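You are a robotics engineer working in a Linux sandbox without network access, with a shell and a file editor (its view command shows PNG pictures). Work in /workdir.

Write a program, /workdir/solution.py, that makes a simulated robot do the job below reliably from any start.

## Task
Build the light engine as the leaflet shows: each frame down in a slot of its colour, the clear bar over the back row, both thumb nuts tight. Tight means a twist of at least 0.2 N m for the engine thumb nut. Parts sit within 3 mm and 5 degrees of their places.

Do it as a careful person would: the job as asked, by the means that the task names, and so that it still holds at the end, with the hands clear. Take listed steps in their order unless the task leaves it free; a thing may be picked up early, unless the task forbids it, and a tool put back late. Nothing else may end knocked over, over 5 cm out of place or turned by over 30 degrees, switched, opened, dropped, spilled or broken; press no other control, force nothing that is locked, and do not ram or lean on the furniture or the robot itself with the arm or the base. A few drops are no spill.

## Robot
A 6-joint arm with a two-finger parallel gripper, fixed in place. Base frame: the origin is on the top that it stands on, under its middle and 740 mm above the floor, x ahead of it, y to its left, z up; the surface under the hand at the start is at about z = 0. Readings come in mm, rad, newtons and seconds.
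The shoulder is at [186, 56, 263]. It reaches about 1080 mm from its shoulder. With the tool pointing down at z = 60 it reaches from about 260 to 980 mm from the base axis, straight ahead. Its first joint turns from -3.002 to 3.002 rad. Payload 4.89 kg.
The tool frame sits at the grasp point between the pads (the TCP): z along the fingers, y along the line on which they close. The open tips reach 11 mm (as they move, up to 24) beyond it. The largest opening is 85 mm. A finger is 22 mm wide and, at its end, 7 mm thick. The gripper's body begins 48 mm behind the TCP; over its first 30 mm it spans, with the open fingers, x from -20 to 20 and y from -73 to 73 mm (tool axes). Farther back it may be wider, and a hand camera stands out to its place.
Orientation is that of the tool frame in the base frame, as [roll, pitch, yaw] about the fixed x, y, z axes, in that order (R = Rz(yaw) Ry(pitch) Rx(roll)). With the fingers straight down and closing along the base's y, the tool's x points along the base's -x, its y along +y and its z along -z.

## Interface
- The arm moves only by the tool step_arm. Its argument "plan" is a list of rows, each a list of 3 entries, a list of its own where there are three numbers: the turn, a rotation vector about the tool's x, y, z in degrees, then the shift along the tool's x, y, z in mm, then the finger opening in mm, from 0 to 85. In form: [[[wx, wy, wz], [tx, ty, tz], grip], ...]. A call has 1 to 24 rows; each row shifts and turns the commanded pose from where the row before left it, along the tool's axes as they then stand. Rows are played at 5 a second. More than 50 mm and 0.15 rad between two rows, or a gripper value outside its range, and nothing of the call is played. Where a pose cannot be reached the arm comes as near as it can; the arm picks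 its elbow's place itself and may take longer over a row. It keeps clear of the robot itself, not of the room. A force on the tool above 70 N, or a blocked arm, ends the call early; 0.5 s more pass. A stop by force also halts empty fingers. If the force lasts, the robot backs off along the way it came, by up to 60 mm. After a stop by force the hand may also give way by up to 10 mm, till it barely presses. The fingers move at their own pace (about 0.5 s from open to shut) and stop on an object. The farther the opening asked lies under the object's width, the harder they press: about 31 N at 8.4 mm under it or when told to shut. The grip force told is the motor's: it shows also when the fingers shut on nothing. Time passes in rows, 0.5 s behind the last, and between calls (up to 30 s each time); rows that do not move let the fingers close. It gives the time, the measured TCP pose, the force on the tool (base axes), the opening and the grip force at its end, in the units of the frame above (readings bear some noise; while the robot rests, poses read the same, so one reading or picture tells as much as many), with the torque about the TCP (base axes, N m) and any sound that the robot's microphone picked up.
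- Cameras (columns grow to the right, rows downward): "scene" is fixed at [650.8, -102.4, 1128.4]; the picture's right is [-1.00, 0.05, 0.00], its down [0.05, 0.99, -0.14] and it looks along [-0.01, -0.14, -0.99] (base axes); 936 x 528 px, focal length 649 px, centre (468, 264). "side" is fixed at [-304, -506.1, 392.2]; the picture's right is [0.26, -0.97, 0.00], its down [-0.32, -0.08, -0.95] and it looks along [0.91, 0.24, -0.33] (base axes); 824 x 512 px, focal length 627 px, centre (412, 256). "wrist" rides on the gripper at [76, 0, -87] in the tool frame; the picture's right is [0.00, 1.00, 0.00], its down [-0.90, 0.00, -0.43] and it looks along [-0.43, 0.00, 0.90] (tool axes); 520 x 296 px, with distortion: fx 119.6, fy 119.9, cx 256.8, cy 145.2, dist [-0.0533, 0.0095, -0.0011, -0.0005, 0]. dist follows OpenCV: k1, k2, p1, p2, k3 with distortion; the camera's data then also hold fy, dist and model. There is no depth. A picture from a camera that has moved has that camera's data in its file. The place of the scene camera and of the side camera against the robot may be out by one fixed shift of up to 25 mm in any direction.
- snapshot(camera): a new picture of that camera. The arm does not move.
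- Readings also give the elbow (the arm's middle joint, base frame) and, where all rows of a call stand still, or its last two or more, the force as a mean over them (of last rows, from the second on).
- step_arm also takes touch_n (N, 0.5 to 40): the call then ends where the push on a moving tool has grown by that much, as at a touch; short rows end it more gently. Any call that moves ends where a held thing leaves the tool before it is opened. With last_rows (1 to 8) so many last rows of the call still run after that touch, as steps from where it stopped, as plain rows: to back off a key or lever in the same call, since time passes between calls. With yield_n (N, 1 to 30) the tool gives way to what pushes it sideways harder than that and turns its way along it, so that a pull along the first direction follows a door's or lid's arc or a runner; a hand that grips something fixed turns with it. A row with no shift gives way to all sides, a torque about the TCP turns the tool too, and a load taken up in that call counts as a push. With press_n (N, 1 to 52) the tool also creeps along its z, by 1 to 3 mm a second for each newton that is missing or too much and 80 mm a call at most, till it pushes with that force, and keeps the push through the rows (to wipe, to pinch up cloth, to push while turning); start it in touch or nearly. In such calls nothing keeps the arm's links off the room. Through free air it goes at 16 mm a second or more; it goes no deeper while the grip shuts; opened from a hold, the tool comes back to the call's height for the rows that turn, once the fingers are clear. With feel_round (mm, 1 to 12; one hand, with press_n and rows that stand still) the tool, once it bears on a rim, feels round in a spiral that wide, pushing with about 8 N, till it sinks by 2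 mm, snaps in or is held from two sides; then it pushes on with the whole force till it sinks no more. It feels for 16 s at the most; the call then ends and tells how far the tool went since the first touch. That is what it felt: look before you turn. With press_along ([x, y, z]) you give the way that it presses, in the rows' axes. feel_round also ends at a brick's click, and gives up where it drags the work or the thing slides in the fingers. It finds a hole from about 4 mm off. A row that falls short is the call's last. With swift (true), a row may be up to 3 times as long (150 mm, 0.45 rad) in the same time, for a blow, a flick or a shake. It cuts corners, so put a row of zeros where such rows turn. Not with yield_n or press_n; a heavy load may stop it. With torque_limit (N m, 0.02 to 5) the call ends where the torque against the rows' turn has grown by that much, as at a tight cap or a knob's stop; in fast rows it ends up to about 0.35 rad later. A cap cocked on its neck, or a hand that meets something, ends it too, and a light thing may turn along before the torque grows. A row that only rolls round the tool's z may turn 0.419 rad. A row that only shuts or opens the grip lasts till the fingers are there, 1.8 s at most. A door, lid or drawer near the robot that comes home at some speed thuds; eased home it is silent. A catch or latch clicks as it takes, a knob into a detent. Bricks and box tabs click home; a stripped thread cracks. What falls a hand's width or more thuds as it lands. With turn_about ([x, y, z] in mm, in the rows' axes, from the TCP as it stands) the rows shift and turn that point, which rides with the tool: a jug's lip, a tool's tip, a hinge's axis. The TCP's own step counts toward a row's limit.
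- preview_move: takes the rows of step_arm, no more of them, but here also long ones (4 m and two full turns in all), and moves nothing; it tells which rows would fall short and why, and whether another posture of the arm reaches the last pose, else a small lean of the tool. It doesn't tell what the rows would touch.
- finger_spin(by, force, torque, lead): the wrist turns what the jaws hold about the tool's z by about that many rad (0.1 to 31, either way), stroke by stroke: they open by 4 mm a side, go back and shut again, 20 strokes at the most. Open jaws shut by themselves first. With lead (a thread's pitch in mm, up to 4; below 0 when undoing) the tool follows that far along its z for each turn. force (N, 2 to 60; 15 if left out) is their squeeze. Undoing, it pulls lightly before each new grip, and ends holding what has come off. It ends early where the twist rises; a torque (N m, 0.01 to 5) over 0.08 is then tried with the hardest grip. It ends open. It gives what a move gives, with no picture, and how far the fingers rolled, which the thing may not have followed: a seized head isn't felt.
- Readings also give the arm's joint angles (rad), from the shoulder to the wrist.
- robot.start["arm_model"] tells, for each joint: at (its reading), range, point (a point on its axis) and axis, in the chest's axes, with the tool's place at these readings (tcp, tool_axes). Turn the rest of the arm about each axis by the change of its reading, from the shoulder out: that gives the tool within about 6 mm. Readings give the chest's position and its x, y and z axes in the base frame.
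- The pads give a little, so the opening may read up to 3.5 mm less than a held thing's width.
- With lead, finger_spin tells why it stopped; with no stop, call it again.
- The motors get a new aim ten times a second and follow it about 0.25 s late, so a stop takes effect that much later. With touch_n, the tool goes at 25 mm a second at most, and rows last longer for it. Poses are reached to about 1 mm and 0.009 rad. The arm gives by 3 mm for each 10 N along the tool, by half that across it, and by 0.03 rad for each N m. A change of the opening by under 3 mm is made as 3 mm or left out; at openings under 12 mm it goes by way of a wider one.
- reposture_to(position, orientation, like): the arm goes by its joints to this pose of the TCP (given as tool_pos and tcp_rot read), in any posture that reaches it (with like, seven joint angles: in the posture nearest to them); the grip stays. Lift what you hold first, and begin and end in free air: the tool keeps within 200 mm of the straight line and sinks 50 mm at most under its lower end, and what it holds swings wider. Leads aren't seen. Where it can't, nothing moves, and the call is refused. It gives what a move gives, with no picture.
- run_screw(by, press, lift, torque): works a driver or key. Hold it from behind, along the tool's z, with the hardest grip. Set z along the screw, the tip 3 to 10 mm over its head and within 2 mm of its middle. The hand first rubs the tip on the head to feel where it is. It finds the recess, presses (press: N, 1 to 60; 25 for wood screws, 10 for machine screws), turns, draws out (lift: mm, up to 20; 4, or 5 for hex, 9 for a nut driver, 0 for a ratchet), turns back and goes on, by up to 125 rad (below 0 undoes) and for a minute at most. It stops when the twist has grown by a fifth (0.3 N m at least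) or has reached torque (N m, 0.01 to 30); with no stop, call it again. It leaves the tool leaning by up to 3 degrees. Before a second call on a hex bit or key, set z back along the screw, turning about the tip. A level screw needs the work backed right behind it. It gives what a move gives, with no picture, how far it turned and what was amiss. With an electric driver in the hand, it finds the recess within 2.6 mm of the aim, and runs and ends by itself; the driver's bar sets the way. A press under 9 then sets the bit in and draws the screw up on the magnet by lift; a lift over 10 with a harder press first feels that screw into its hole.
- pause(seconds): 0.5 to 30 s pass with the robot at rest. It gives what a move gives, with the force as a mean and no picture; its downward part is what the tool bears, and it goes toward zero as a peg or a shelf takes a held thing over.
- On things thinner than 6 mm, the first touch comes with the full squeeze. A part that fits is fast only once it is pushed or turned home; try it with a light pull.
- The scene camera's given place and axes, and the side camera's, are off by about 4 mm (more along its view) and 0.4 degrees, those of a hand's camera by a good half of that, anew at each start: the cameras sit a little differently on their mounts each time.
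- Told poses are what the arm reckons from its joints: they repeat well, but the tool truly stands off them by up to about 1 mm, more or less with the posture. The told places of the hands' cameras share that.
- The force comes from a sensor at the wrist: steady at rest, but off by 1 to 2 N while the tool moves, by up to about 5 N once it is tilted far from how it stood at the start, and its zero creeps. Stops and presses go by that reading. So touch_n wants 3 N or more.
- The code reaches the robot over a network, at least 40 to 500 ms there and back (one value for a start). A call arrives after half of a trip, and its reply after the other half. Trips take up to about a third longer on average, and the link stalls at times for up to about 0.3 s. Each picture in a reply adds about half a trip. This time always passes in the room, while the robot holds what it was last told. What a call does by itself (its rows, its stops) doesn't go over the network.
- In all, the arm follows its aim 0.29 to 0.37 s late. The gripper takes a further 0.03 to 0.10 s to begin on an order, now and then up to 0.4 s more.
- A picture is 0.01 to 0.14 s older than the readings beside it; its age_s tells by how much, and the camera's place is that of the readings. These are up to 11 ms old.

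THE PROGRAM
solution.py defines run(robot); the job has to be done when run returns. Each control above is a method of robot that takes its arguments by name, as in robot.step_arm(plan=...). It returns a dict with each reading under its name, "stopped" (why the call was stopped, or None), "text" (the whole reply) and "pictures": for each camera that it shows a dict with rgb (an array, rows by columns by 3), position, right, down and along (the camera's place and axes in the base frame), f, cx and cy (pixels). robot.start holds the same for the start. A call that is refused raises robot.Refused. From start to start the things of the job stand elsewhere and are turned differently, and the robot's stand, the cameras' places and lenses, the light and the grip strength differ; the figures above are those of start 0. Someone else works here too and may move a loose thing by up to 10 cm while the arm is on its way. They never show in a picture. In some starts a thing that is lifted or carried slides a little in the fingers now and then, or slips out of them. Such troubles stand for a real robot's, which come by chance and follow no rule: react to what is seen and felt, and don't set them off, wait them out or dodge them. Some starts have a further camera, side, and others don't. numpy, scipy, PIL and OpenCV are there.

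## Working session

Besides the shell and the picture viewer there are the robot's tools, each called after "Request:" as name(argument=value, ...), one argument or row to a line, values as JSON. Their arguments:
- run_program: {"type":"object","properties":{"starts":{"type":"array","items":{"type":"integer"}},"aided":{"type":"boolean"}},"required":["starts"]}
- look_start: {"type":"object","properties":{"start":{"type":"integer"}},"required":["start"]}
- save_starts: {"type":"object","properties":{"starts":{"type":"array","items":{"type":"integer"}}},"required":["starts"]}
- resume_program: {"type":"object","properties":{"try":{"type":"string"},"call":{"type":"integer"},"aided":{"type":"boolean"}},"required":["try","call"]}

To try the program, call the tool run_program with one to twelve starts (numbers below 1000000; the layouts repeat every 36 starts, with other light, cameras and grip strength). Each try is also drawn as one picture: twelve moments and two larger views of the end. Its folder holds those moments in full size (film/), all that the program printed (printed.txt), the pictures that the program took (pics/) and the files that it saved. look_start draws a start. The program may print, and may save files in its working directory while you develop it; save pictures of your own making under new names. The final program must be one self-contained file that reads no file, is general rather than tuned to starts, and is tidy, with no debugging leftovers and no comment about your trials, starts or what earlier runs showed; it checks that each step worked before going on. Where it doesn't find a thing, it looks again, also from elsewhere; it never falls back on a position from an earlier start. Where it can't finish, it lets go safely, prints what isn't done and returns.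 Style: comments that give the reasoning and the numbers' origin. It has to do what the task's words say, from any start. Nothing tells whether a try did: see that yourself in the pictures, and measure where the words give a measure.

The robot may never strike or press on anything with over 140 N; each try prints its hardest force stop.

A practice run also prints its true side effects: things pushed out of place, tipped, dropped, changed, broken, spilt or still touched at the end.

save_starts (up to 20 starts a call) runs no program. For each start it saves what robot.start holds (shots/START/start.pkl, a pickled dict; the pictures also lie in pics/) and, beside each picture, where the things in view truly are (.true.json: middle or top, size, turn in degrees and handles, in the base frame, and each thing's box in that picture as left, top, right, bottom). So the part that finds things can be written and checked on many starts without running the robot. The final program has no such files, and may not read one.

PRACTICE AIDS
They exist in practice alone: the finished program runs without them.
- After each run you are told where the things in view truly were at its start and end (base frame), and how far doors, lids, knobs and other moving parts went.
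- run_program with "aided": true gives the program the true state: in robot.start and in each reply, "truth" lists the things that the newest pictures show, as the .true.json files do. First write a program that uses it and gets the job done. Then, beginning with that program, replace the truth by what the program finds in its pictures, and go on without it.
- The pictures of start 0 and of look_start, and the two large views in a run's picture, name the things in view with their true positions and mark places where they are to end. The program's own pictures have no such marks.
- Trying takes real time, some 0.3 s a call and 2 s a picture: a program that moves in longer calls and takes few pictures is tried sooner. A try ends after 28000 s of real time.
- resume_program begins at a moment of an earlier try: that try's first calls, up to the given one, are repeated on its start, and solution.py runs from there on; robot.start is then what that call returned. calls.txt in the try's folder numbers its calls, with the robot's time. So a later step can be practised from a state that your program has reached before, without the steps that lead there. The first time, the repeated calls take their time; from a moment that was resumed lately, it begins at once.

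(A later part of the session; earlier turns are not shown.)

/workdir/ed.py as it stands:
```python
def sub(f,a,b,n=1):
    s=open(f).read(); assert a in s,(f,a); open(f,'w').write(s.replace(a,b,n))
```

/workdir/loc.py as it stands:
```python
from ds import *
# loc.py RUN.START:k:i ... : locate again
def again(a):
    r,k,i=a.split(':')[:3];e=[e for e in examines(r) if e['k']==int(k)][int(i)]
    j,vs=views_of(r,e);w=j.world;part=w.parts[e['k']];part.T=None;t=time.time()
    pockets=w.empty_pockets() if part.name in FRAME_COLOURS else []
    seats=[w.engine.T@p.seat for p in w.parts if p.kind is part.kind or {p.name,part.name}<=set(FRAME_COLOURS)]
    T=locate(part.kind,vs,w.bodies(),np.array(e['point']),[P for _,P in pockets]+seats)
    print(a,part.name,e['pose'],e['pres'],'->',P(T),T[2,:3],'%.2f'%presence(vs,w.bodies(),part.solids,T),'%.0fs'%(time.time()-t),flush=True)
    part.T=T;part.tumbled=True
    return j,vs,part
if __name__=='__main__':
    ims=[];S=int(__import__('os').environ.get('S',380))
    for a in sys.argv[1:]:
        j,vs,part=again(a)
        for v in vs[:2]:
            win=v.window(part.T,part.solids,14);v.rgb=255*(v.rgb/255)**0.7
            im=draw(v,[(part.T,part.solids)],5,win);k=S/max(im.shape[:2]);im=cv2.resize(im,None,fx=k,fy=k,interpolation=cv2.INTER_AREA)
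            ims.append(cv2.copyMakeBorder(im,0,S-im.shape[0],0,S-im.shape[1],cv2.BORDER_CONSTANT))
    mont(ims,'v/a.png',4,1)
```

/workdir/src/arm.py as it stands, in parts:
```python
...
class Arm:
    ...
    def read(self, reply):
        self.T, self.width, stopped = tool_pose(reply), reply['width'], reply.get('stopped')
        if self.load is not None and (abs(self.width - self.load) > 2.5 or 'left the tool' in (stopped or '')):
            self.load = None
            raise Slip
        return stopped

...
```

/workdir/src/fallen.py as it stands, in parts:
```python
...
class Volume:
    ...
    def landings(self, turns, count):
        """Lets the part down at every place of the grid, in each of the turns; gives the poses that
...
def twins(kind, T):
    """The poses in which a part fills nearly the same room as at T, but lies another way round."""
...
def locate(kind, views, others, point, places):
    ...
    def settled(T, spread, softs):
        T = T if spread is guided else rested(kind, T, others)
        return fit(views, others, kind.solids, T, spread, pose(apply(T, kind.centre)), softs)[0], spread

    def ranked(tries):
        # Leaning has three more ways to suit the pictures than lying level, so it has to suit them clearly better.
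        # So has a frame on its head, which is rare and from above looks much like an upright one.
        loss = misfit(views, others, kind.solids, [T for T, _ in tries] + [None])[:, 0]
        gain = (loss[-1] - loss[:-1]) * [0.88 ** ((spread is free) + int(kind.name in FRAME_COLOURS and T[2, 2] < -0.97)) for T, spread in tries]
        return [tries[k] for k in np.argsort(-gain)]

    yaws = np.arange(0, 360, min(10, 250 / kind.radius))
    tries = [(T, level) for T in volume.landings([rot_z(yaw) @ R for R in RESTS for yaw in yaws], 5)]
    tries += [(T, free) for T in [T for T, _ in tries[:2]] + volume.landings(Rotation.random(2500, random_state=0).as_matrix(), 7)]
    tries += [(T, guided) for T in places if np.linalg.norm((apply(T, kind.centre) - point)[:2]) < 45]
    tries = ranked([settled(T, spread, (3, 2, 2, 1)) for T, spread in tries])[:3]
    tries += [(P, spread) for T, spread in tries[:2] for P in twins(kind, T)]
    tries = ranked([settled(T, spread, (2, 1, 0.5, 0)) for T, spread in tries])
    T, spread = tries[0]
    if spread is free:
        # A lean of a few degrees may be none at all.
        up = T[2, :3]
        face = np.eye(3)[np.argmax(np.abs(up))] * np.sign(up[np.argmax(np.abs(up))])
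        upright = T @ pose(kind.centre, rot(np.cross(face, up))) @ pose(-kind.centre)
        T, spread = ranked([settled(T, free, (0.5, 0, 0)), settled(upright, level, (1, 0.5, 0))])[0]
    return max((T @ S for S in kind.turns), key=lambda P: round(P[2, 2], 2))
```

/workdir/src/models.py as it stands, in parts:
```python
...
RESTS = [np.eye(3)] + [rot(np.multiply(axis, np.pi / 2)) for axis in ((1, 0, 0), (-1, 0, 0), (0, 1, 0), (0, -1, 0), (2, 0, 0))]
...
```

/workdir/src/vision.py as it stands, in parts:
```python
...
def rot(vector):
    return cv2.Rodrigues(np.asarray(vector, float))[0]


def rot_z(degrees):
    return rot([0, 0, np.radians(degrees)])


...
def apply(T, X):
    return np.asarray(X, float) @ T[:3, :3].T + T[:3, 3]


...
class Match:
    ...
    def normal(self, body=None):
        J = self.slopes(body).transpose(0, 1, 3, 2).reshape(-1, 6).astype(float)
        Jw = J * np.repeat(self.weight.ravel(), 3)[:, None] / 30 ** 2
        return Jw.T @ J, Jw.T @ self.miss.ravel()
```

View /workdir/v/a.png

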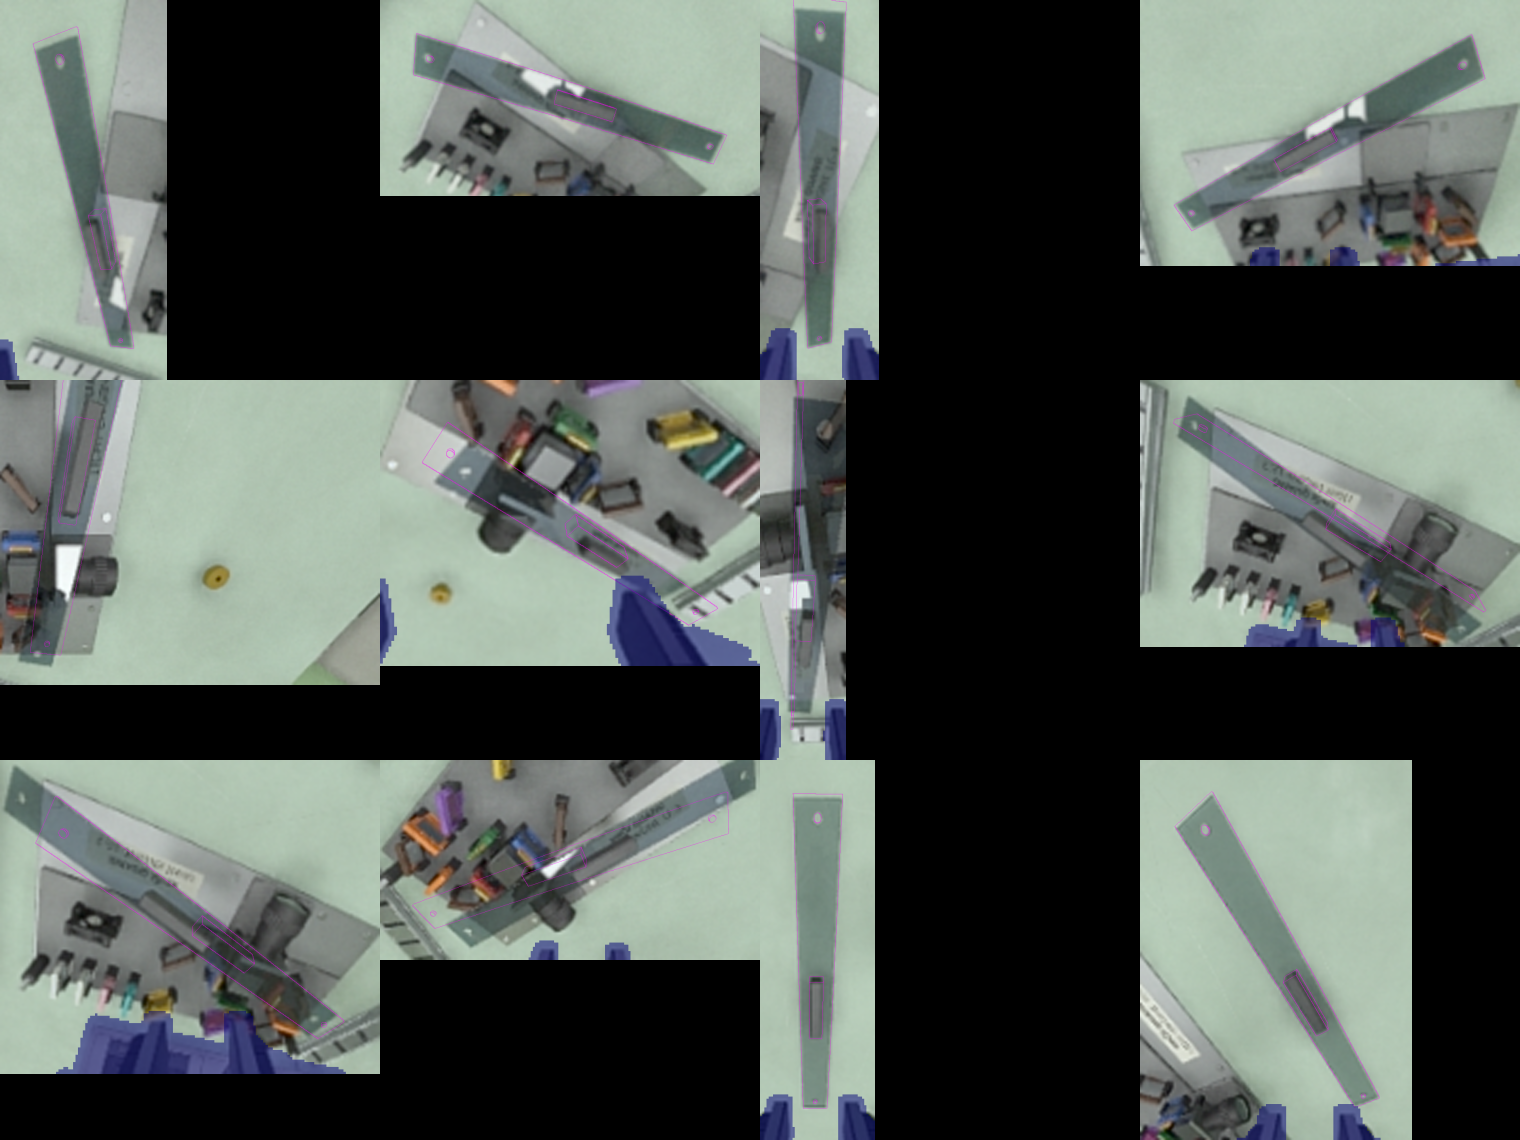

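```bash
cd /workdir && export OMP_NUM_THREADS=1 OPENBLAS_NUM_THREADS=1; python3 - <<'EOF'
from ed import sub
s=open('src/fallen.py').read()
a=s.index("    yaws = np.arange(0, 360, min(10, 250 / kind.radius))");b=s.index("    tries = ranked([settled(T, spread, (2, 1, 0.5, 0))")
s=s[:a]+'''    # The bar is too long to tumble in a fall: it lands with its handle up, and at most leans on something.
    tumbles, yaws, dice = kind.name != 'bar', np.arange(0, 360, min(10, 250 / kind.radius)), np.random.default_rng(0)
    flats = volume.landings([rot_z(yaw) @ R for R in (RESTS if tumbles else RESTS[:1]) for yaw in yaws], 5 if tumbles else 2)
    turns = (Rotation.random(2500, dice).as_matrix() if tumbles else
             [T[:3, :3] @ rot(lean) for T in flats for lean in dice.normal(0, (0.4, 0.15, 0.1), (700, 3))])
    tries = [(T, level) for T in flats] + [(T, free) for T in flats[:2] + volume.landings(turns, 7 if tumbles else 4)]
    tries += [(T, guided) for T in places if np.linalg.norm((apply(T, kind.centre) - point)[:2]) < 45]
    tries = ranked([settled(T, spread, (3, 2, 2, 1)) for T, spread in tries])[:3]
    tries += [(P, spread) for T, spread in tries[:2] if tumbles for P in twins(kind, T)]
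'''+s[b:]
open('src/fallen.py','w').write(s)
EOF
python3 loc.py 26.1:17:0 26.1:17:3 26.5:17:0 26.5:17:1 26.5:17:3 26.16:17:0
```

```text
26.1:17:0 bar (642.0 -253.8 4.2 y-158.7 u0.0) 1.44 -> (641.2 -253.8 9.2 y21.2 u18.1) [0.01 0.31 0.95] 2.48 18s
26.1:17:3 bar (644.6 -253.7 15.0 y21.2 u157.6) 1.01 -> (640.3 -253.6 4.2 y21.1 u0.0) [-0.  0.  1.] 2.15 13s
26.5:17:0 bar (628.5 -216.8 33.0 y-7.3 u0.0) 0.46 -> (634.8 -216.4 41.3 y-11.2 u13.4) [-0.22  0.08  0.97] 1.13 18s
26.5:17:1 bar (620.3 -208.3 31.5 y-12.1 u90.0) 0.62 -> (638.8 -216.8 48.3 y168.3 u21.4) [ 0.26 -0.26  0.93] 0.94 20s
26.5:17:3 bar (617.2 -214.4 31.4 y169.0 u90.0) 0.21 -> (635.8 -216.9 45.7 y-11.1 u31.6) [-0.2  -0.48  0.85] 0.85 21s
26.16:17:0 bar (532.2 -499.6 0.0 y-176.1 u0.0) 2.06 -> (532.0 -499.9 0.0 y-176.1 u0.0) [-0. -0.  1.] 2.32 11s
```

View /workdir/v/a.png

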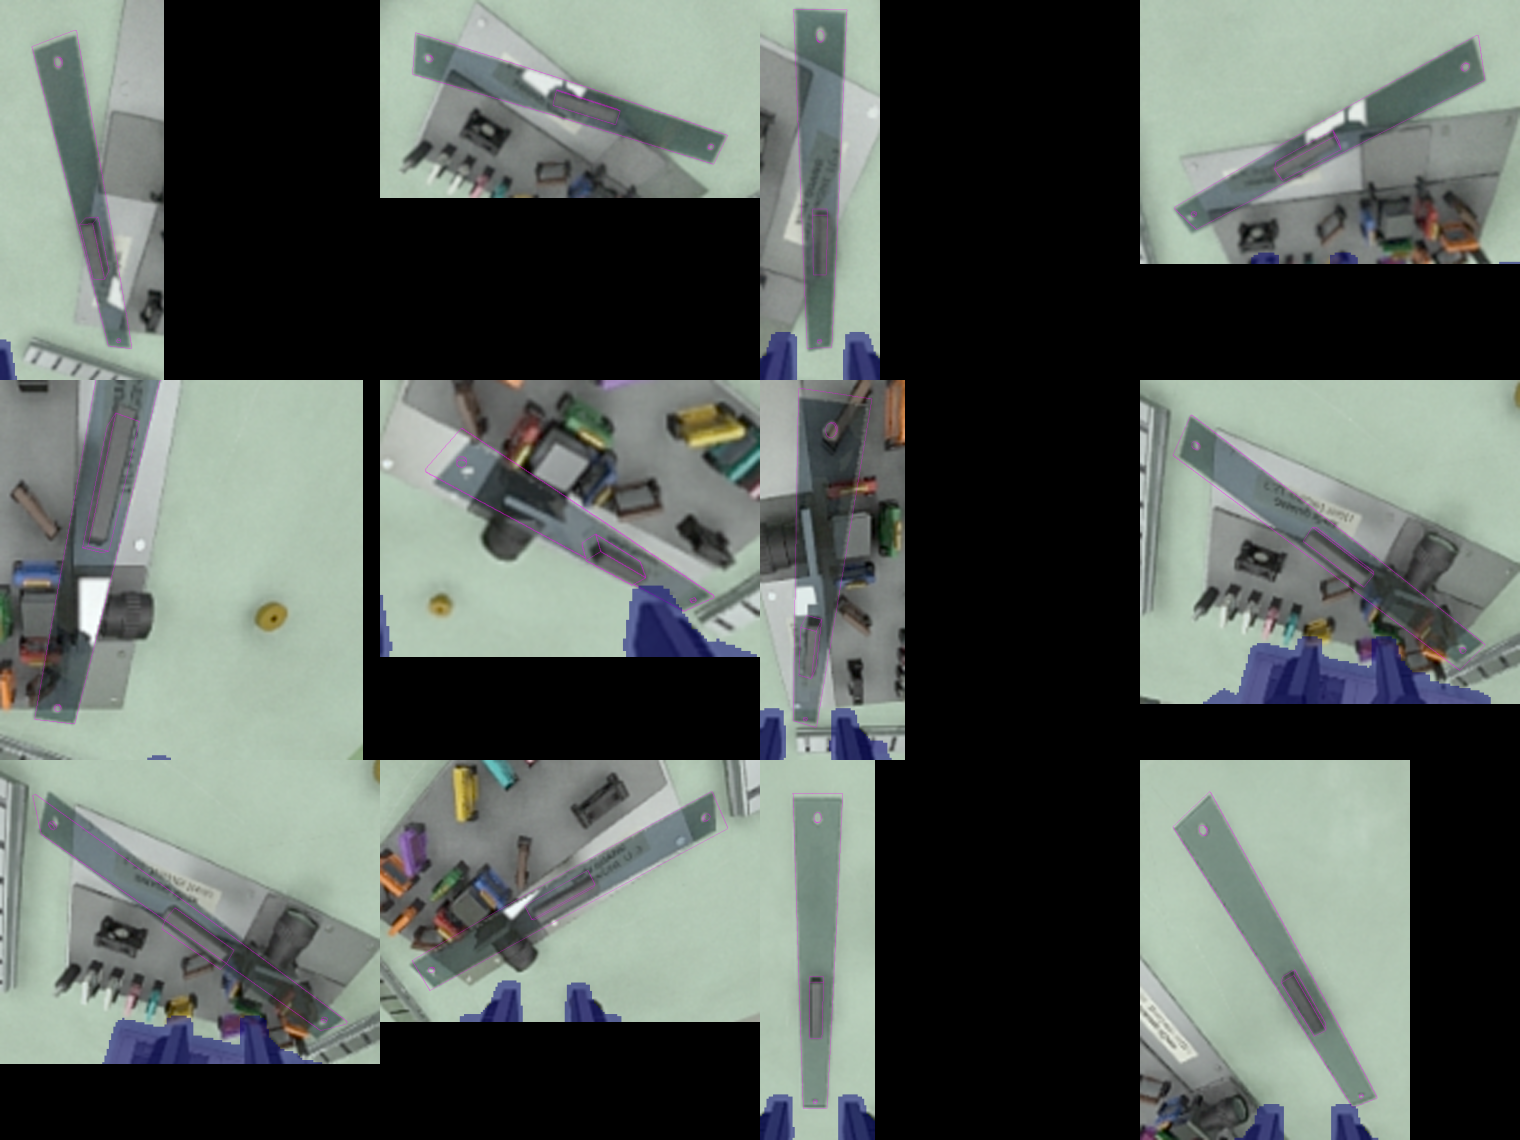

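```bash
cd /workdir; wc -l src/*.py; cat mk.py; cat src/job.py
```

```text
   141 src/arm.py
   272 src/eyes.py
   126 src/fallen.py
   287 src/job.py
   216 src/models.py
   270 src/plan.py
   306 src/sight.py
   262 src/vision.py
   127 src/world.py
  2007 total
import sys,re
files=['src/%s.py'%n for n in 'vision arm models world sight fallen plan eyes job'.split()]+sys.argv[1:]
out=[re.sub(r'^from (vision|arm|models|world|sight|fallen|plan|eyes|job) import \*\n','',open(f).read(),flags=re.M).strip('\n') for f in files]
open('solution.py','w').write('\n\n\n'.join(out)+'\n')
from eyes import *

# ---------------------------------------------------------------------------------------------
# The job.
# ---------------------------------------------------------------------------------------------

class Job(Survey):
    def ways_on(self, part, seat):
        """Where a part may go next, best first, as (poses, steepest lean of the hand). Only what stands
        upright goes to its seat. What has fallen is first brought onto the bare table, where its height is
        known exactly and the hand has room to lean, and is then set upright there."""
        planner, up = self.planner, part.T[2, :3]
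        if up[2] > 0.99:
            yield [seat], 50
        elif np.abs(up).max() > 0.97 and apply(part.T, part.kind.hull)[:, 2].min() < 2:
            yield planner.table_poses(part, RESTS[:1]), STEEPEST
            yield planner.half_way(part), STEEPEST
        yield planner.table_poses(part, [part.T[:3, :3]]), STEEPEST

    def choose(self, part, seat):
        """The best Move for a part, of those that the robot can carry out; None if there is none."""
        planner = self.planner
        for goals, steepest in self.ways_on(part, seat):
            for _ in range(6):
                move = goals and planner.transfer(part, goals, self.arm.T, steepest)
                if not move:
                    break
                body = Boxes([(pose(), hand_shape(move.width)), (inv(move.G), part.solids)])
                move.above = planner.raised(lifted(move.place.T, part.kind.entry + 10), body, CRUISE)
                fetch = planner.route(self.arm.T, move.pick.clear, hand_boxes(move.pick.opening), planner.obstacles())
                bring = planner.route(move.pick.clear, move.above, body, planner.obstacles([part]))
                if fetch is None or not self.arm.allows(fetch + [move.pick.T]):
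                    planner.barred.append(move.pick.T)
                elif bring is None or not self.arm.allows(fetch + bring + [move.place.T]):
                    planner.barred.append(move.place.T)
                else:
                    return move
        return None

    def inspect(self, part, move):
        """Settles a part's pose from the posture in which it will be taken, so that the arm's own
        errors cancel. False if it isn't there."""
        world = self.world
        self.arm.grip(move.pick.opening)
        if not self.travel(self.planner.raised(move.pick.clear, self.body(), CRUISE)):
            self.planner.barred.append(move.pick.T)
            return False
        view, point = self.picture(), part.middle()
        if part.rack:
            self.settle_rack(part.rack, [view])
        self.refresh(view, point)
        if part.T is None:
            return False
        T, matches = fit([view], world.bodies([part]), part.solids, part.T, (1.5, 1.5, 0, 0, 0, 1.5), pose(part.middle()), (1, 0.5, 0))
        if presence([view], world.bodies([part]), part.solids, T) > 0.2:
            part.T = T
            return part.name != 'fan' or self.read_label(part, view)
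        if part.rack:
            self.find_rack(part.rack)
        self.relocate(part, part.middle())
        return False

    def read_label(self, fan, view):
        """The fan's outline doesn't tell its front from its back; only the label on its hub does."""
        side = label_side(view, fan.T)
        for yaw in self.yaws_from(yaw_of(fan.T) + 90, 2):
            if side == 0:
                side = sum(label_side(v, fan.T) for v in self.look(fan.middle(), 75, [yaw, yaw + 30, yaw - 30], 30, -15))
        if side > 0:
            fan.T = fan.T @ HALF_TURN[1]
        return side != 0

    def retreat(self, way=(0, 0, LIFT)):
        self.arm.go(self.planner.raised(pose(way) @ self.arm.T, self.body(), 0), 15)

    def pick(self, part, move):
        """Takes a part and draws it clear; False if the hand doesn't find it as it was seen."""
        arm, stance = self.arm, move.pick
        way = (stance.clear - stance.T)[:3, 3]
        if abs(arm.opening - stance.opening) > 1:
            arm.grip(stance.opening)
        if not self.travel(stance.clear):
            self.planner.barred.append(stance.T)
            return False
        touched = arm.creep(stance.T, 4, 5)
        if arm.T[2, 3] - stance.T[2, 3] < (2 if touched else 3.5):
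            arm.grip(0)
            # The pads give, so the opening reads up to 3.5 mm under the width.
            if -3.5 < arm.width - move.width < 2.5:
                # The pads have centred and squared the part; only along their faces does it lie as it stood.
                self.held, self.G, arm.load = part, nudged(move.G, offset(stance.T, arm.T) * (1, 0, 1, 0, 1, 0)), arm.width
                part.T = part.rack = None
                if not arm.creep(pose(way) @ arm.T, 5, 15):
                    return True
                self.held = None
            arm.grip(stance.opening)
        self.planner.barred.append(stance.T)
        self.retreat(way)
        self.relocate(part, apply(stance.T @ inv(move.G), part.kind.centre))
        return False

    def aim(self, move, trust, on_engine):
        """Looks at the part in the hand and at its place, and gives the tool pose that brings it there;
        None if the hand would have no room in that pose. Parts slide down in the fingers; otherwise the grip as
        it was taken is known better than a picture tells it, unless that differs clearly or is to be trusted."""
        world, part, view = self.world, self.held, self.view()
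        engine, load, target = world.engine, self.arm.T @ inv(self.G), move.target
        if on_engine:
            others = world.bodies([engine] + world.load_of(engine)) + [(load, part.solids)]
            seen = fit([view], others, world.loaded(engine), engine.T, (1, 1, 0.3, 0, 0, 0.15), softs=(1, 0.5, 0))[0]
            target = seen @ inv(engine.T) @ target
        seen = fit([view], world.bodies(), part.solids, load, (2, 0.3, 3, 0.3, 4, 0.5), self.arm.T)[0]
        moved = apply(seen, part.kind.centre) - apply(load, part.kind.centre)
        if not (trust or np.linalg.norm(moved[:2]) > 2.5 or np.linalg.norm(offset(load, seen)[3:]) > 0.1):
            seen = lifted(load, moved[2])
        goal = target @ inv(seen) @ self.arm.T
        as_planned = np.linalg.norm(offset(goal, move.place.T)[3:]) < 0.06
        return goal if as_planned or self.planner.stance(goal, move.width, 6, self.planner.obstacles()) else None

    def descend(self, goal, height):
        """Goes across to stand over a pose, and then down to that height above it."""
        self.arm.go(lifted(goal, self.arm.T[2, 3] - goal[2, 3]))
        self.arm.creep(lifted(goal, height), 5, 6)

    def enter(self, goal, entry):
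        """Lowers the part in the hand till it bears; True if it has then gone in by most of `entry`."""
        arm = self.arm
        self.descend(goal, entry + 5)
        # A thin part that is held by its faces would only swivel between the pads if it were to feel round.
        for feel in (True, False) if arm.width > 8 else (False,):
            # Friction in a guide can stop the hand early, so it pushes on for as long as the part sinks.
            for _ in range(3):
                before = arm.T[2, 3]
                arm.creep(lifted(goal, -6), 1.5, 8)
                if arm.T[2, 3] < goal[2, 3] + 1 or before - arm.T[2, 3] < 0.4:
                    break
            if arm.T[2, 3] - goal[2, 3] < 0.45 * entry:
                return True
            if feel:
                arm.play([arm.T] * 2, press_n=9, feel_round=3, press_along=(-arm.T[2, :3]).tolist())
                goal = pose((*arm.T[:2, 3], goal[2, 3]), arm.T[:3, :3])
        return False

    def insert(self, move):
        """Brings the part in the hand into its seat and lets it go; False if it is still in the hand."""
        arm, part = self.arm, self.held
        # If two aims miss, the next ones lie a little to each side: the guides take what comes within about 1.5 mm.
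        for attempt, aside in enumerate([(0, 0), (0, 0), (0, 1.3), (0, -1.3), (1.3, 0), (-1.3, 0)]):
            # The bar's holes lie so far apart that the least turn in the fingers matters.
            goal = self.aim(move, attempt > 1 or attempt != (part.name == 'bar'), True) if self.travel(move.above) else None
            if goal is None:
                break
            if self.enter(pose(move.target[:3, :2] @ aside) @ goal, part.kind.entry):
                arm.grip(move.place.opening)
                self.held, part.T, part.fitted = None, move.target, True
                self.retreat()
                if not self.stands_fitted(part, [self.view()]):
                    self.relocate(part, part.middle())
                return True
            arm.shift((0, 0, move.above[2, 3] - arm.T[2, 3]), 5)
        return False

    def set_down(self, move):
        """Brings the part in the hand to its pose on the table and lets it go; False if it is still in the hand."""
        goal = self.aim(move, True, False) if self.travel(move.above) else None
        if goal is not None:
            self.descend(goal, 8)
            self.arm.creep(lifted(goal, -6), 1, 4)
            self.release(move.place.opening)
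        return goal is not None

    def release(self, opening):
        """Lets go of a part that bears on the table, and looks at how it has come to lie."""
        part, self.held = self.held, None
        point = apply(self.arm.T @ inv(self.G), part.kind.centre)
        self.arm.grip(opening)
        self.retreat()
        self.relocate(part, point)

    def unload(self):
        """Sets down whatever is in the hand on a free spot, just as it is held."""
        arm, part = self.arm, self.held
        for (x, y), yaw in itertools.product(self.planner.free_spots(part, arm.T[:3, 3]), (0, 45, -45, 90, -90)):
            if self.travel(self.planner.raised(pose((x, y, 0), rot_z(yaw) @ arm.T[:3, :3]), self.body(), CRUISE)):
                arm.creep(lifted(arm.T, -hand_boxes(round(arm.width)).heights(arm.T).min()), 3, 4)
                return self.release(min(arm.width + 20, 85))
        raise Failure(f'there is no way to set the {part.name} part down')

    def after_slip(self):
        """Rises with the fingers still shut, so that they brush nothing; what they still hold is set down."""
        part, self.held = self.held, None
        part.lose(self.arm.T[:3, 3].copy(), tumbled=True)
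        self.arm.go(self.planner.raised(self.arm.T, self.body(), CRUISE + 25), 10, touch_n=15)
        if self.arm.width > 2:
            self.held = part
            self.unload()

    def stands_fitted(self, part, views):
        """Whether the views show a part in its seat, within the 3 mm that are allowed, and not stuck on its way in."""
        others, spread = self.world.bodies([part]), (1.5, 1.5, 2, 1.5, 1.5, 1.5)
        tries = [fit(views, others, part.solids, lifted(part.T, dz), spread, pose(part.middle()), (1, 0.5, 0))[0]
                 for dz in np.arange(0, part.kind.entry + 1, 7)]
        T = tries[np.argmin(misfit(views, others, part.solids, tries)[:, 0])]
        return presence(views, others, part.solids, T) > 0.25 and np.linalg.norm(apply(T, part.kind.centre) - part.middle()) < 3

    def advance(self, part, seat):
        """One try at bringing a part to its seat, or nearer to that."""
        if part.T is None:
            self.search(part)
        if part.name != 'fan' and part.kind.apart(part.T, seat) < 3:
            part.T, part.fitted = seat, True
            return
        move = self.choose(part, seat)
        if move and not self.inspect(part, move):
            return
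        move = move and self.choose(part, seat)
        if not move:
            # What was barred may not be in the way once the part has been looked at again.
            self.planner.barred.clear()
            self.relocate(part, part.middle())
        elif self.pick(part, move):
            if not (self.insert(move) if part.kind.apart(move.target, seat) < 1 else self.set_down(move)):
                self.planner.barred.append(move.place.T)
                self.unload()

    def install(self, part):
        self.planner.barred.clear()
        for _ in range(14):
            try:
                self.advance(part, self.world.engine.T @ part.seat)
            except Slip:
                self.after_slip()
            if part.fitted:
                return
        raise Failure(f'the {part.name} part does not go into its place')

    def tighten(self, nut):
        """Runs a nut down its stud and tightens it."""
        arm = self.arm
        # The finger tips end just under the knurled head, and the wrist starts from the middle of its range.
        tools = [hand(nut.T[:3, 3] + (0, 0, 9 + tip(25)), yaw) for yaw in range(0, 360, 30)]
        arm.grip(39)
        T = next((T for T in sorted(tools, key=lambda T: abs(self.kin.to_wrist(T)[5])) if self.travel(lifted(T, 30))), None)
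        if T is None:
            raise Failure('the hand cannot be brought over a thumb nut')
        arm.creep(T, 3, 5)
        stopped = None
        for _ in range(5):
            # Half as much again as the 0.2 N m that count as tight; the thread's pitch is 1 mm.
            stopped = arm.read(self.robot.finger_spin(by=12.5, force=15, lead=1.0, torque=0.3))
            if stopped:
                break
        arm.opening = 39
        self.retreat()
        nut.T = lifted(nut.T, POST_TOP + 3 - nut.T[2, 3])
        return 'torque asked' in (stopped or '') and self.stands_fitted(nut, [self.view()])

    def doubtful(self, parts):
        """Those of the fitted parts that don't show in their seats from the engine's front and back."""
        engine = self.world.engine
        self.arm.grip(85)
        views = [view for yaw in self.yaws_from(yaw_of(engine.T) + 90, 2) for view in self.look(engine.T[:3, 3], 130, [yaw, yaw + 30, yaw - 30])]
        return [part for part in parts if not self.stands_fitted(part, views)]

    def build(self):
        self.survey()
        *optics, bar, left, right = self.world.parts
        for part in optics:
            self.install(part)
        # The bar shuts the back row in, so all is checked before it goes on.
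        for part in self.doubtful(optics):
            self.relocate(part, part.middle())
            self.install(part)
        self.install(bar)
        for nut in (left, right):
            self.install(nut)
            if not self.tighten(nut):
                raise Failure('a thumb nut is not tight')
        print([p.name for p in self.doubtful(self.world.parts)])


def run(robot):
    job = Job(robot)
    try:
        job.build()
    except (Failure, robot.Refused) as reason:
        print('Not done:', reason)
```

```bash
cd /workdir; cat src/eyes.py
```

```text
from fallen import *
from plan import *
from arm import *

# ---------------------------------------------------------------------------------------------
# Looking about.
# ---------------------------------------------------------------------------------------------

class Failure(Exception):
    """The job can't be carried on."""


class Rig:
    """The arm with its cameras: moves along clear routes and takes pictures in true places."""

    def __init__(self, robot):
        self.robot, self.arm, self.world = robot, Arm(robot), World()
        self.kin = self.arm.kin
        self.planner = Planner(self.world, self.kin)
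        self.mount = np.zeros(6)    # how the hand camera sits off its told place
        self.scene = None           # the true place of the scene camera
        self.held = self.G = None   # the part in the hand, and the tool's pose in that part's frame

    def view(self, camera='wrist'):
        view = View(self.robot.snapshot(camera=camera)['pictures'][camera])
        if camera == 'wrist':
            view.T = nudged(view.T, self.mount)
        elif self.scene is not None:
            view.T = self.scene
        arm = stand_shape() + [MAST] + [rod(*link) for link in self.kin.links(self.arm.T)]
        leave_out(view, [(self.arm.T, hand_shape(self.arm.width)), (pose(), arm)], 2 if camera == 'wrist' else 8)
        return view

    def picture(self, camera='wrist'):
        """A view for seeking things: its colours can be compared with PAINT, and the parts that are
        printed on the leaflet don't count."""
        view, leaflet = self.view(camera), self.world.leaflet
        if leaflet.T is not None:
            leave_out(view, [(leaflet.T, leaflet.solids)], 3)
        balance(view, self.world)
        return view

    def body(self):
        """What rides on the wrist, in the tool frame."""
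        if self.held:
            return Boxes([(pose(), hand_shape(self.arm.width)), (inv(self.G), self.held.solids)])
        return hand_boxes(round(min(max(self.arm.width, self.arm.opening), 85)))

    def travel(self, goal):
        """Goes to a pose by a clear route; False if there is none or the arm doesn't get there."""
        corners = self.planner.route(self.arm.T, goal, self.body(), self.planner.obstacles())
        if corners is None or not self.arm.allows(corners):
            return False
        for T in corners:
            if not self.arm.is_at(T, 1.5) and (self.arm.go(T, 30.0 if self.held else 45.0) or not self.arm.is_at(T, 6)):
                return False
        return True

    def yaws_from(self, yaw, count):
        """Sides spread evenly from `yaw`, those nearest to the camera's present one first."""
        return sorted(yaw + np.arange(count) * 360 / count, key=lambda y: -np.cos(np.radians(y - yaw_of(self.arm.T))))

    def go_over(self, point, height, yaws, aside=0.0, tilt=0.0):
        """Brings the hand camera over a point, on the first side of `yaws` where there is room. With
        `aside` the fingers stay that far beyond the point, so that they don't hide it."""
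        body, obstacles, found = self.body(), self.planner.obstacles(), []
        for (k, yaw), lean, dz in itertools.product(enumerate(yaws), (0, 20, -20, 40, -40), (0, 40, 100)):
            T = hand((point[0], point[1], 0), yaw, tilt + lean) @ pose((-aside, 0, -height - dz))
            if self.planner.is_free(T, body, obstacles, 12):
                found.append((k + abs(lean) / 10 + dz / 40, T))
        return any(self.travel(T) for _, T in sorted(found, key=lambda f: f[0])[:4])

    def look(self, *where):
        """A list with the picture from go_over's place, or an empty one if the hand can't get there."""
        return [self.picture()] if self.go_over(*where) else []


class Survey(Rig):
    """Finds out where everything stands."""

    def find_engine_in_scene(self):
        """The engine's rough pose. If the arm hides it, the arm swings aside at its present height."""
        for swing in (0.0, 0.5, -1.0):
            if swing:
                self.arm.go(self.kin.from_wrist(self.kin.to_wrist(self.arm.T) + (swing, 0, 0, 0, 0, 0)), touch_n=5)
            view = self.view('scene')
            score, T = find_engine(view, flat(*ray_point(view, view.c, 0)[:2]), 400, range(0, 360, 4))
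            if score > 0.6:
                self.world.engine.T = fit([view], [], self.world.engine.solids, T, (20, 20, 0, 0, 0, 5), softs=(3, 3, 2, 1))[0]
                return view
        raise Failure('the engine is not to be seen')

    def align(self, view):
        """Moves the scene camera's place until its picture agrees with where the engine is."""
        engine = self.world.engine
        seen = find_engine(view, engine.T, 40, (-2, 0, 2))[1]
        seen = fit([view], [], engine.solids, seen, (20, 20, 0, 0, 0, 5), softs=(3, 2))[0]
        view.T = engine.T @ inv(seen) @ view.T
        seen = fit([view], [], engine.solids, engine.T, (20, 20, 20, 0.5, 0.5, 0.5), view.T, (2, 1, 0.5, 0.5))[0]
        self.scene = view.T = engine.T @ inv(seen) @ view.T
        balance(view, self.world)
        self.world.leaflet.T = find_leaflet(view, self.world)

    def calibrate(self):
        """The engine, seen from four sides, gives both its own pose and the hand camera's true place."""
        engine = self.world.engine
        views = [self.view() for yaw in self.yaws_from(yaw_of(engine.T), 4) if self.go_over(engine.T[:3, 3], 130, [yaw, yaw + 30, yaw - 30])]
        if len(views) < 3:
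            raise Failure('the hand camera cannot be brought over the engine')
        # The tall posts can mislead the correlation in one view, so all start from the median.
        rough = nudged(engine.T, np.median([offset(engine.T, find_engine(v, engine.T, 48, range(-4, 5, 2))[1]) for v in views], axis=0))
        engine.T, seen = fit(views, [], engine.solids, rough, (10, 10, 0, 0, 0, 3), softs=(3, 2, 1.5))[0], []
        for view in views:
            T = fit([view], [], engine.solids, engine.T, (5, 5, 3, 0.5, 0.5, 1), softs=(2, 1.5, 1))[0]
            T, (match,) = fit([view], [], engine.solids, T, (20, 20, 20, 5, 5, 5), softs=(1, 0.5, 0, 0))
            # Beyond the picture's own scatter, told tool poses are off by some 0.2 mm and 0.04 degrees.
            scatter = 9 * np.linalg.inv(match.normal()[0]) + np.diag([0.2 ** 2] * 3 + [0.0007 ** 2] * 3)
            seen.append((view.T, inv(T) @ view.T, np.linalg.cholesky(np.linalg.inv(scatter)).T))

        def misses(x):
            T = engine.T @ flat(x[6], x[7], 0, x[8])
            return np.concatenate([firm @ offset(T @ local, nudged(told, x[:6])) for told, local, firm in seen] + [x[:3] / 3, x[3:6] / 0.006])

        x = least_squares(misses, np.zeros(9), x_scale='jac', loss='cauchy', f_scale=2.0).x
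        self.mount, engine.T = x[:6], engine.T @ flat(x[6], x[7], 0, x[8])
        for view in views:
            view.T = nudged(view.T, self.mount)
        return views

    def sweep(self, near):
        """Ever more views: from both sides of a point, then from all round the engine. Each comes with one
        by the scene camera, since the arm now hides another part of the table."""
        across = self.arm.T[:3, 1] * (70, 70, 0)
        around = apply(self.world.engine.T, [(x, y, 0) for x in (-380, 0, 380) for y in (-260, 40)])
        for point in [near + across, near - across] + sorted(around, key=lambda p: np.linalg.norm(p - near)):
            yield self.look(point, 140, self.yaws_from(yaw_of(self.arm.T), 4), 20) + [self.picture('scene')]

    def unplaced(self):
        """The things that should stand upright on the table, but it isn't known where."""
        parts = [p for p in self.world.parts if not (p.tumbled or p is self.held or p.name in FRAME_COLOURS)]
        return [t for t in self.world.racks + parts if t.T is None]

    def note(self, view):
        """Enters those of them that a view shows."""
        for thing, T in spot(view, self.world, self.unplaced()).items():
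            thing.T = T

    def refresh(self, view, point):
        """Settles the upright parts on the table round a point, and looks for those that have been moved."""
        world = self.world
        for part in world.parts:
            if part.T is None or part.rack or part.fitted or part.tumbled or np.linalg.norm(part.middle() - point) > 110 + part.kind.radius:
                continue
            others = world.bodies([part])
            shape = Silhouette(part.solids, [Evidence(view, others)])
            T = shape.climb(part.T, (4, 4, 0, 0, 0, 4))
            inside, marks = next(shape.draw(T, 0))
            if shape.share(T) > 0.6:
                part.T = fit([view], others, part.solids, T, (4, 4, 0, 0, 0, 6))[0]
            elif marks[inside].sum() < -0.3 * inside.sum():
                part.lose(part.middle(), tumbled=False)
        if self.unplaced():
            self.note(view)

    def rack_views(self, rack):
        """One view over each half of a rack, with the fingers beside it, so that all frames show their tops."""
        yaws = self.yaws_from(yaw_of(rack.T), 2)
        yaws += [yaw + turn for yaw in yaws for turn in (40, -40)]
        return [view for y in (-70, 70) for view in self.look(apply(rack.T, (0, y, 0)), 100, yaws, 45)]

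    def fit_rack(self, rack, solids, views):
        """The pose of a rack. Its pockets repeat every 36 mm, so the fit starts from several places along it."""
        others = self.world.bodies([rack] + self.world.load_of(rack))
        tries = [fit(views, others, solids, rack.T @ flat(0, y), (10, 10, 0, 0, 0, 4), softs=(4, 3, 2, 1))[0] for y in range(-36, 37, 18)]
        T = tries[np.argmin(misfit(views, others, solids, tries)[:, 0])]
        return fit(views, others, solids, T, (3, 3, 0, 0, 0, 1), softs=(1, 0.5, 0))

    def read_racks(self):
        """Reads the colour of each frame's top, and shares the leaflet's colours out among the pockets."""
        frames = [Solid(s.paint.replace('white', str(k)), P @ s.T, 2 * s.half) for k, P in enumerate(POCKETS) for s in frame_shape('white')]
        pockets = []
        for rack in self.world.racks:
            views = self.rack_views(rack)
            if not views:
                raise Failure('the hand camera cannot be brought over a rack')
            rack.T, matches = self.fit_rack(rack, rack.solids + frames, views)
            pockets += [(rack, P, top_colour(matches, str(k))) for k, P in enumerate(POCKETS)]
        parts = [p for p in self.world.parts if p.name in FRAME_COLOURS]
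        for i, j in zip(*linear_sum_assignment([[colour_miss(colour, p.name) for p in parts] for *_, colour in pockets])):
            rack, P, _ = pockets[i]
            parts[j].rack, parts[j].T = rack, rack.T @ P

    def survey(self):
        world = self.world
        scene = self.find_engine_in_scene()
        self.align(scene)
        views = self.calibrate()
        self.align(scene)
        if world.leaflet.T is not None:
            world.leaflet.T = fit(views + [scene], world.bodies([world.leaflet]), world.leaflet.solids, world.leaflet.T,
                                  (15, 15, 0, 0, 0, 4), softs=(3, 2, 1.5, 1))[0]
        self.note(scene)
        sweep = self.sweep(apply(world.engine.T, (0, -100, 0)))
        while self.unplaced() and (views := next(sweep, None)):
            for view in views[::-1]:
                self.note(view)
        if any(rack.T is None for rack in world.racks):
            raise Failure('a rack of frames is not to be seen')
        self.read_racks()
        for part in self.unplaced():
            part.lose(world.engine.T[:3, 3], tumbled=False)

    def settle_rack(self, rack, views):
        """Racks stand loose and shift a little as frames are drawn or dropped."""
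        world = self.world
        others = world.bodies([rack] + world.load_of(rack))
        world.move_rack(rack, fit(views, others, world.loaded(rack), rack.T, (3, 3, 0, 0, 0, 1), softs=(2, 1, 0.5))[0])

    def find_rack(self, rack):
        """Finds a rack that may have been moved, with all that stands in it."""
        world = self.world
        ghost = Thing('loaded rack', world.loaded(rack))
        for view in itertools.chain.from_iterable(itertools.islice(self.sweep(rack.T[:3, 3]), 3)):
            found = spot(view, world, [ghost], [rack] + world.load_of(rack))
            if found and np.linalg.norm(found[ghost][:3, 3] - rack.T[:3, 3]) < 130:
                world.move_rack(rack, min((found[ghost] @ S for S in HALF_TURN), key=lambda T: np.linalg.norm(offset(rack.T, T)[3:])))
                break
        world.move_rack(rack, self.fit_rack(rack, ghost.solids, self.rack_views(rack))[0])

    def examine(self, part, point):
        """Looks closely at a point from three sides, and enters the part if it lies there."""
        world, kind = self.world, part.kind
        height = 45 + max(kind.radius, point[2])
        views = [view for yaw in self.yaws_from(yaw_of(self.arm.T), 3) for view in self.look(point, height, [yaw, yaw + 30, yaw - 30], 30, -15)]
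        if len(views) < 2:
            return False
        for rack in world.racks:
            if np.linalg.norm(rack.T[:3, 3] - point) < 170:
                self.settle_rack(rack, views)
        pockets = world.empty_pockets() if part.name in FRAME_COLOURS else []
        seats = [world.engine.T @ p.seat for p in world.parts if p.kind is kind or {p.name, part.name} <= set(FRAME_COLOURS)]
        T = locate(kind, views, world.bodies(), point, [P for _, P in pockets] + seats)
        if presence(views, world.bodies(), part.solids, T) < 0.45:
            return False
        part.T, part.tumbled = T, True
        part.rack = next((rack for rack, P in pockets if kind.apart(T, P) < 3), None)
        return True

    def relocate(self, part, point):
        """Forgets a part's pose and takes it anew at a point; if it isn't there, it has to be sought."""
        part.lose(point, tumbled=True)
        self.examine(part, point)

    def search(self, part):
        """Finds a part that has fallen or isn't where it was."""
        world, views, tried = self.world, [], []
        self.arm.grip(85)
        for station, new in enumerate(self.sweep(part.last)):
            views += new
            for view in new:
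                self.refresh(view, part.last)
            if part.T is not None:
                return
            if station > 0:
                volume = Volume(part.kind, views, world.bodies(), world.bench.min(0), world.bench.max(0), 5.0)
                fresh = [p for p in volume.peaks(part.last)
                         if not world.behind_leaflet(p) and all(np.linalg.norm((p - q)[:2]) > 25 for q in tried)]
                for point in fresh[:2]:
                    tried.append(point)
                    if self.examine(part, point):
                        return
        raise Failure(f'the {part.name} part is not to be found')
```

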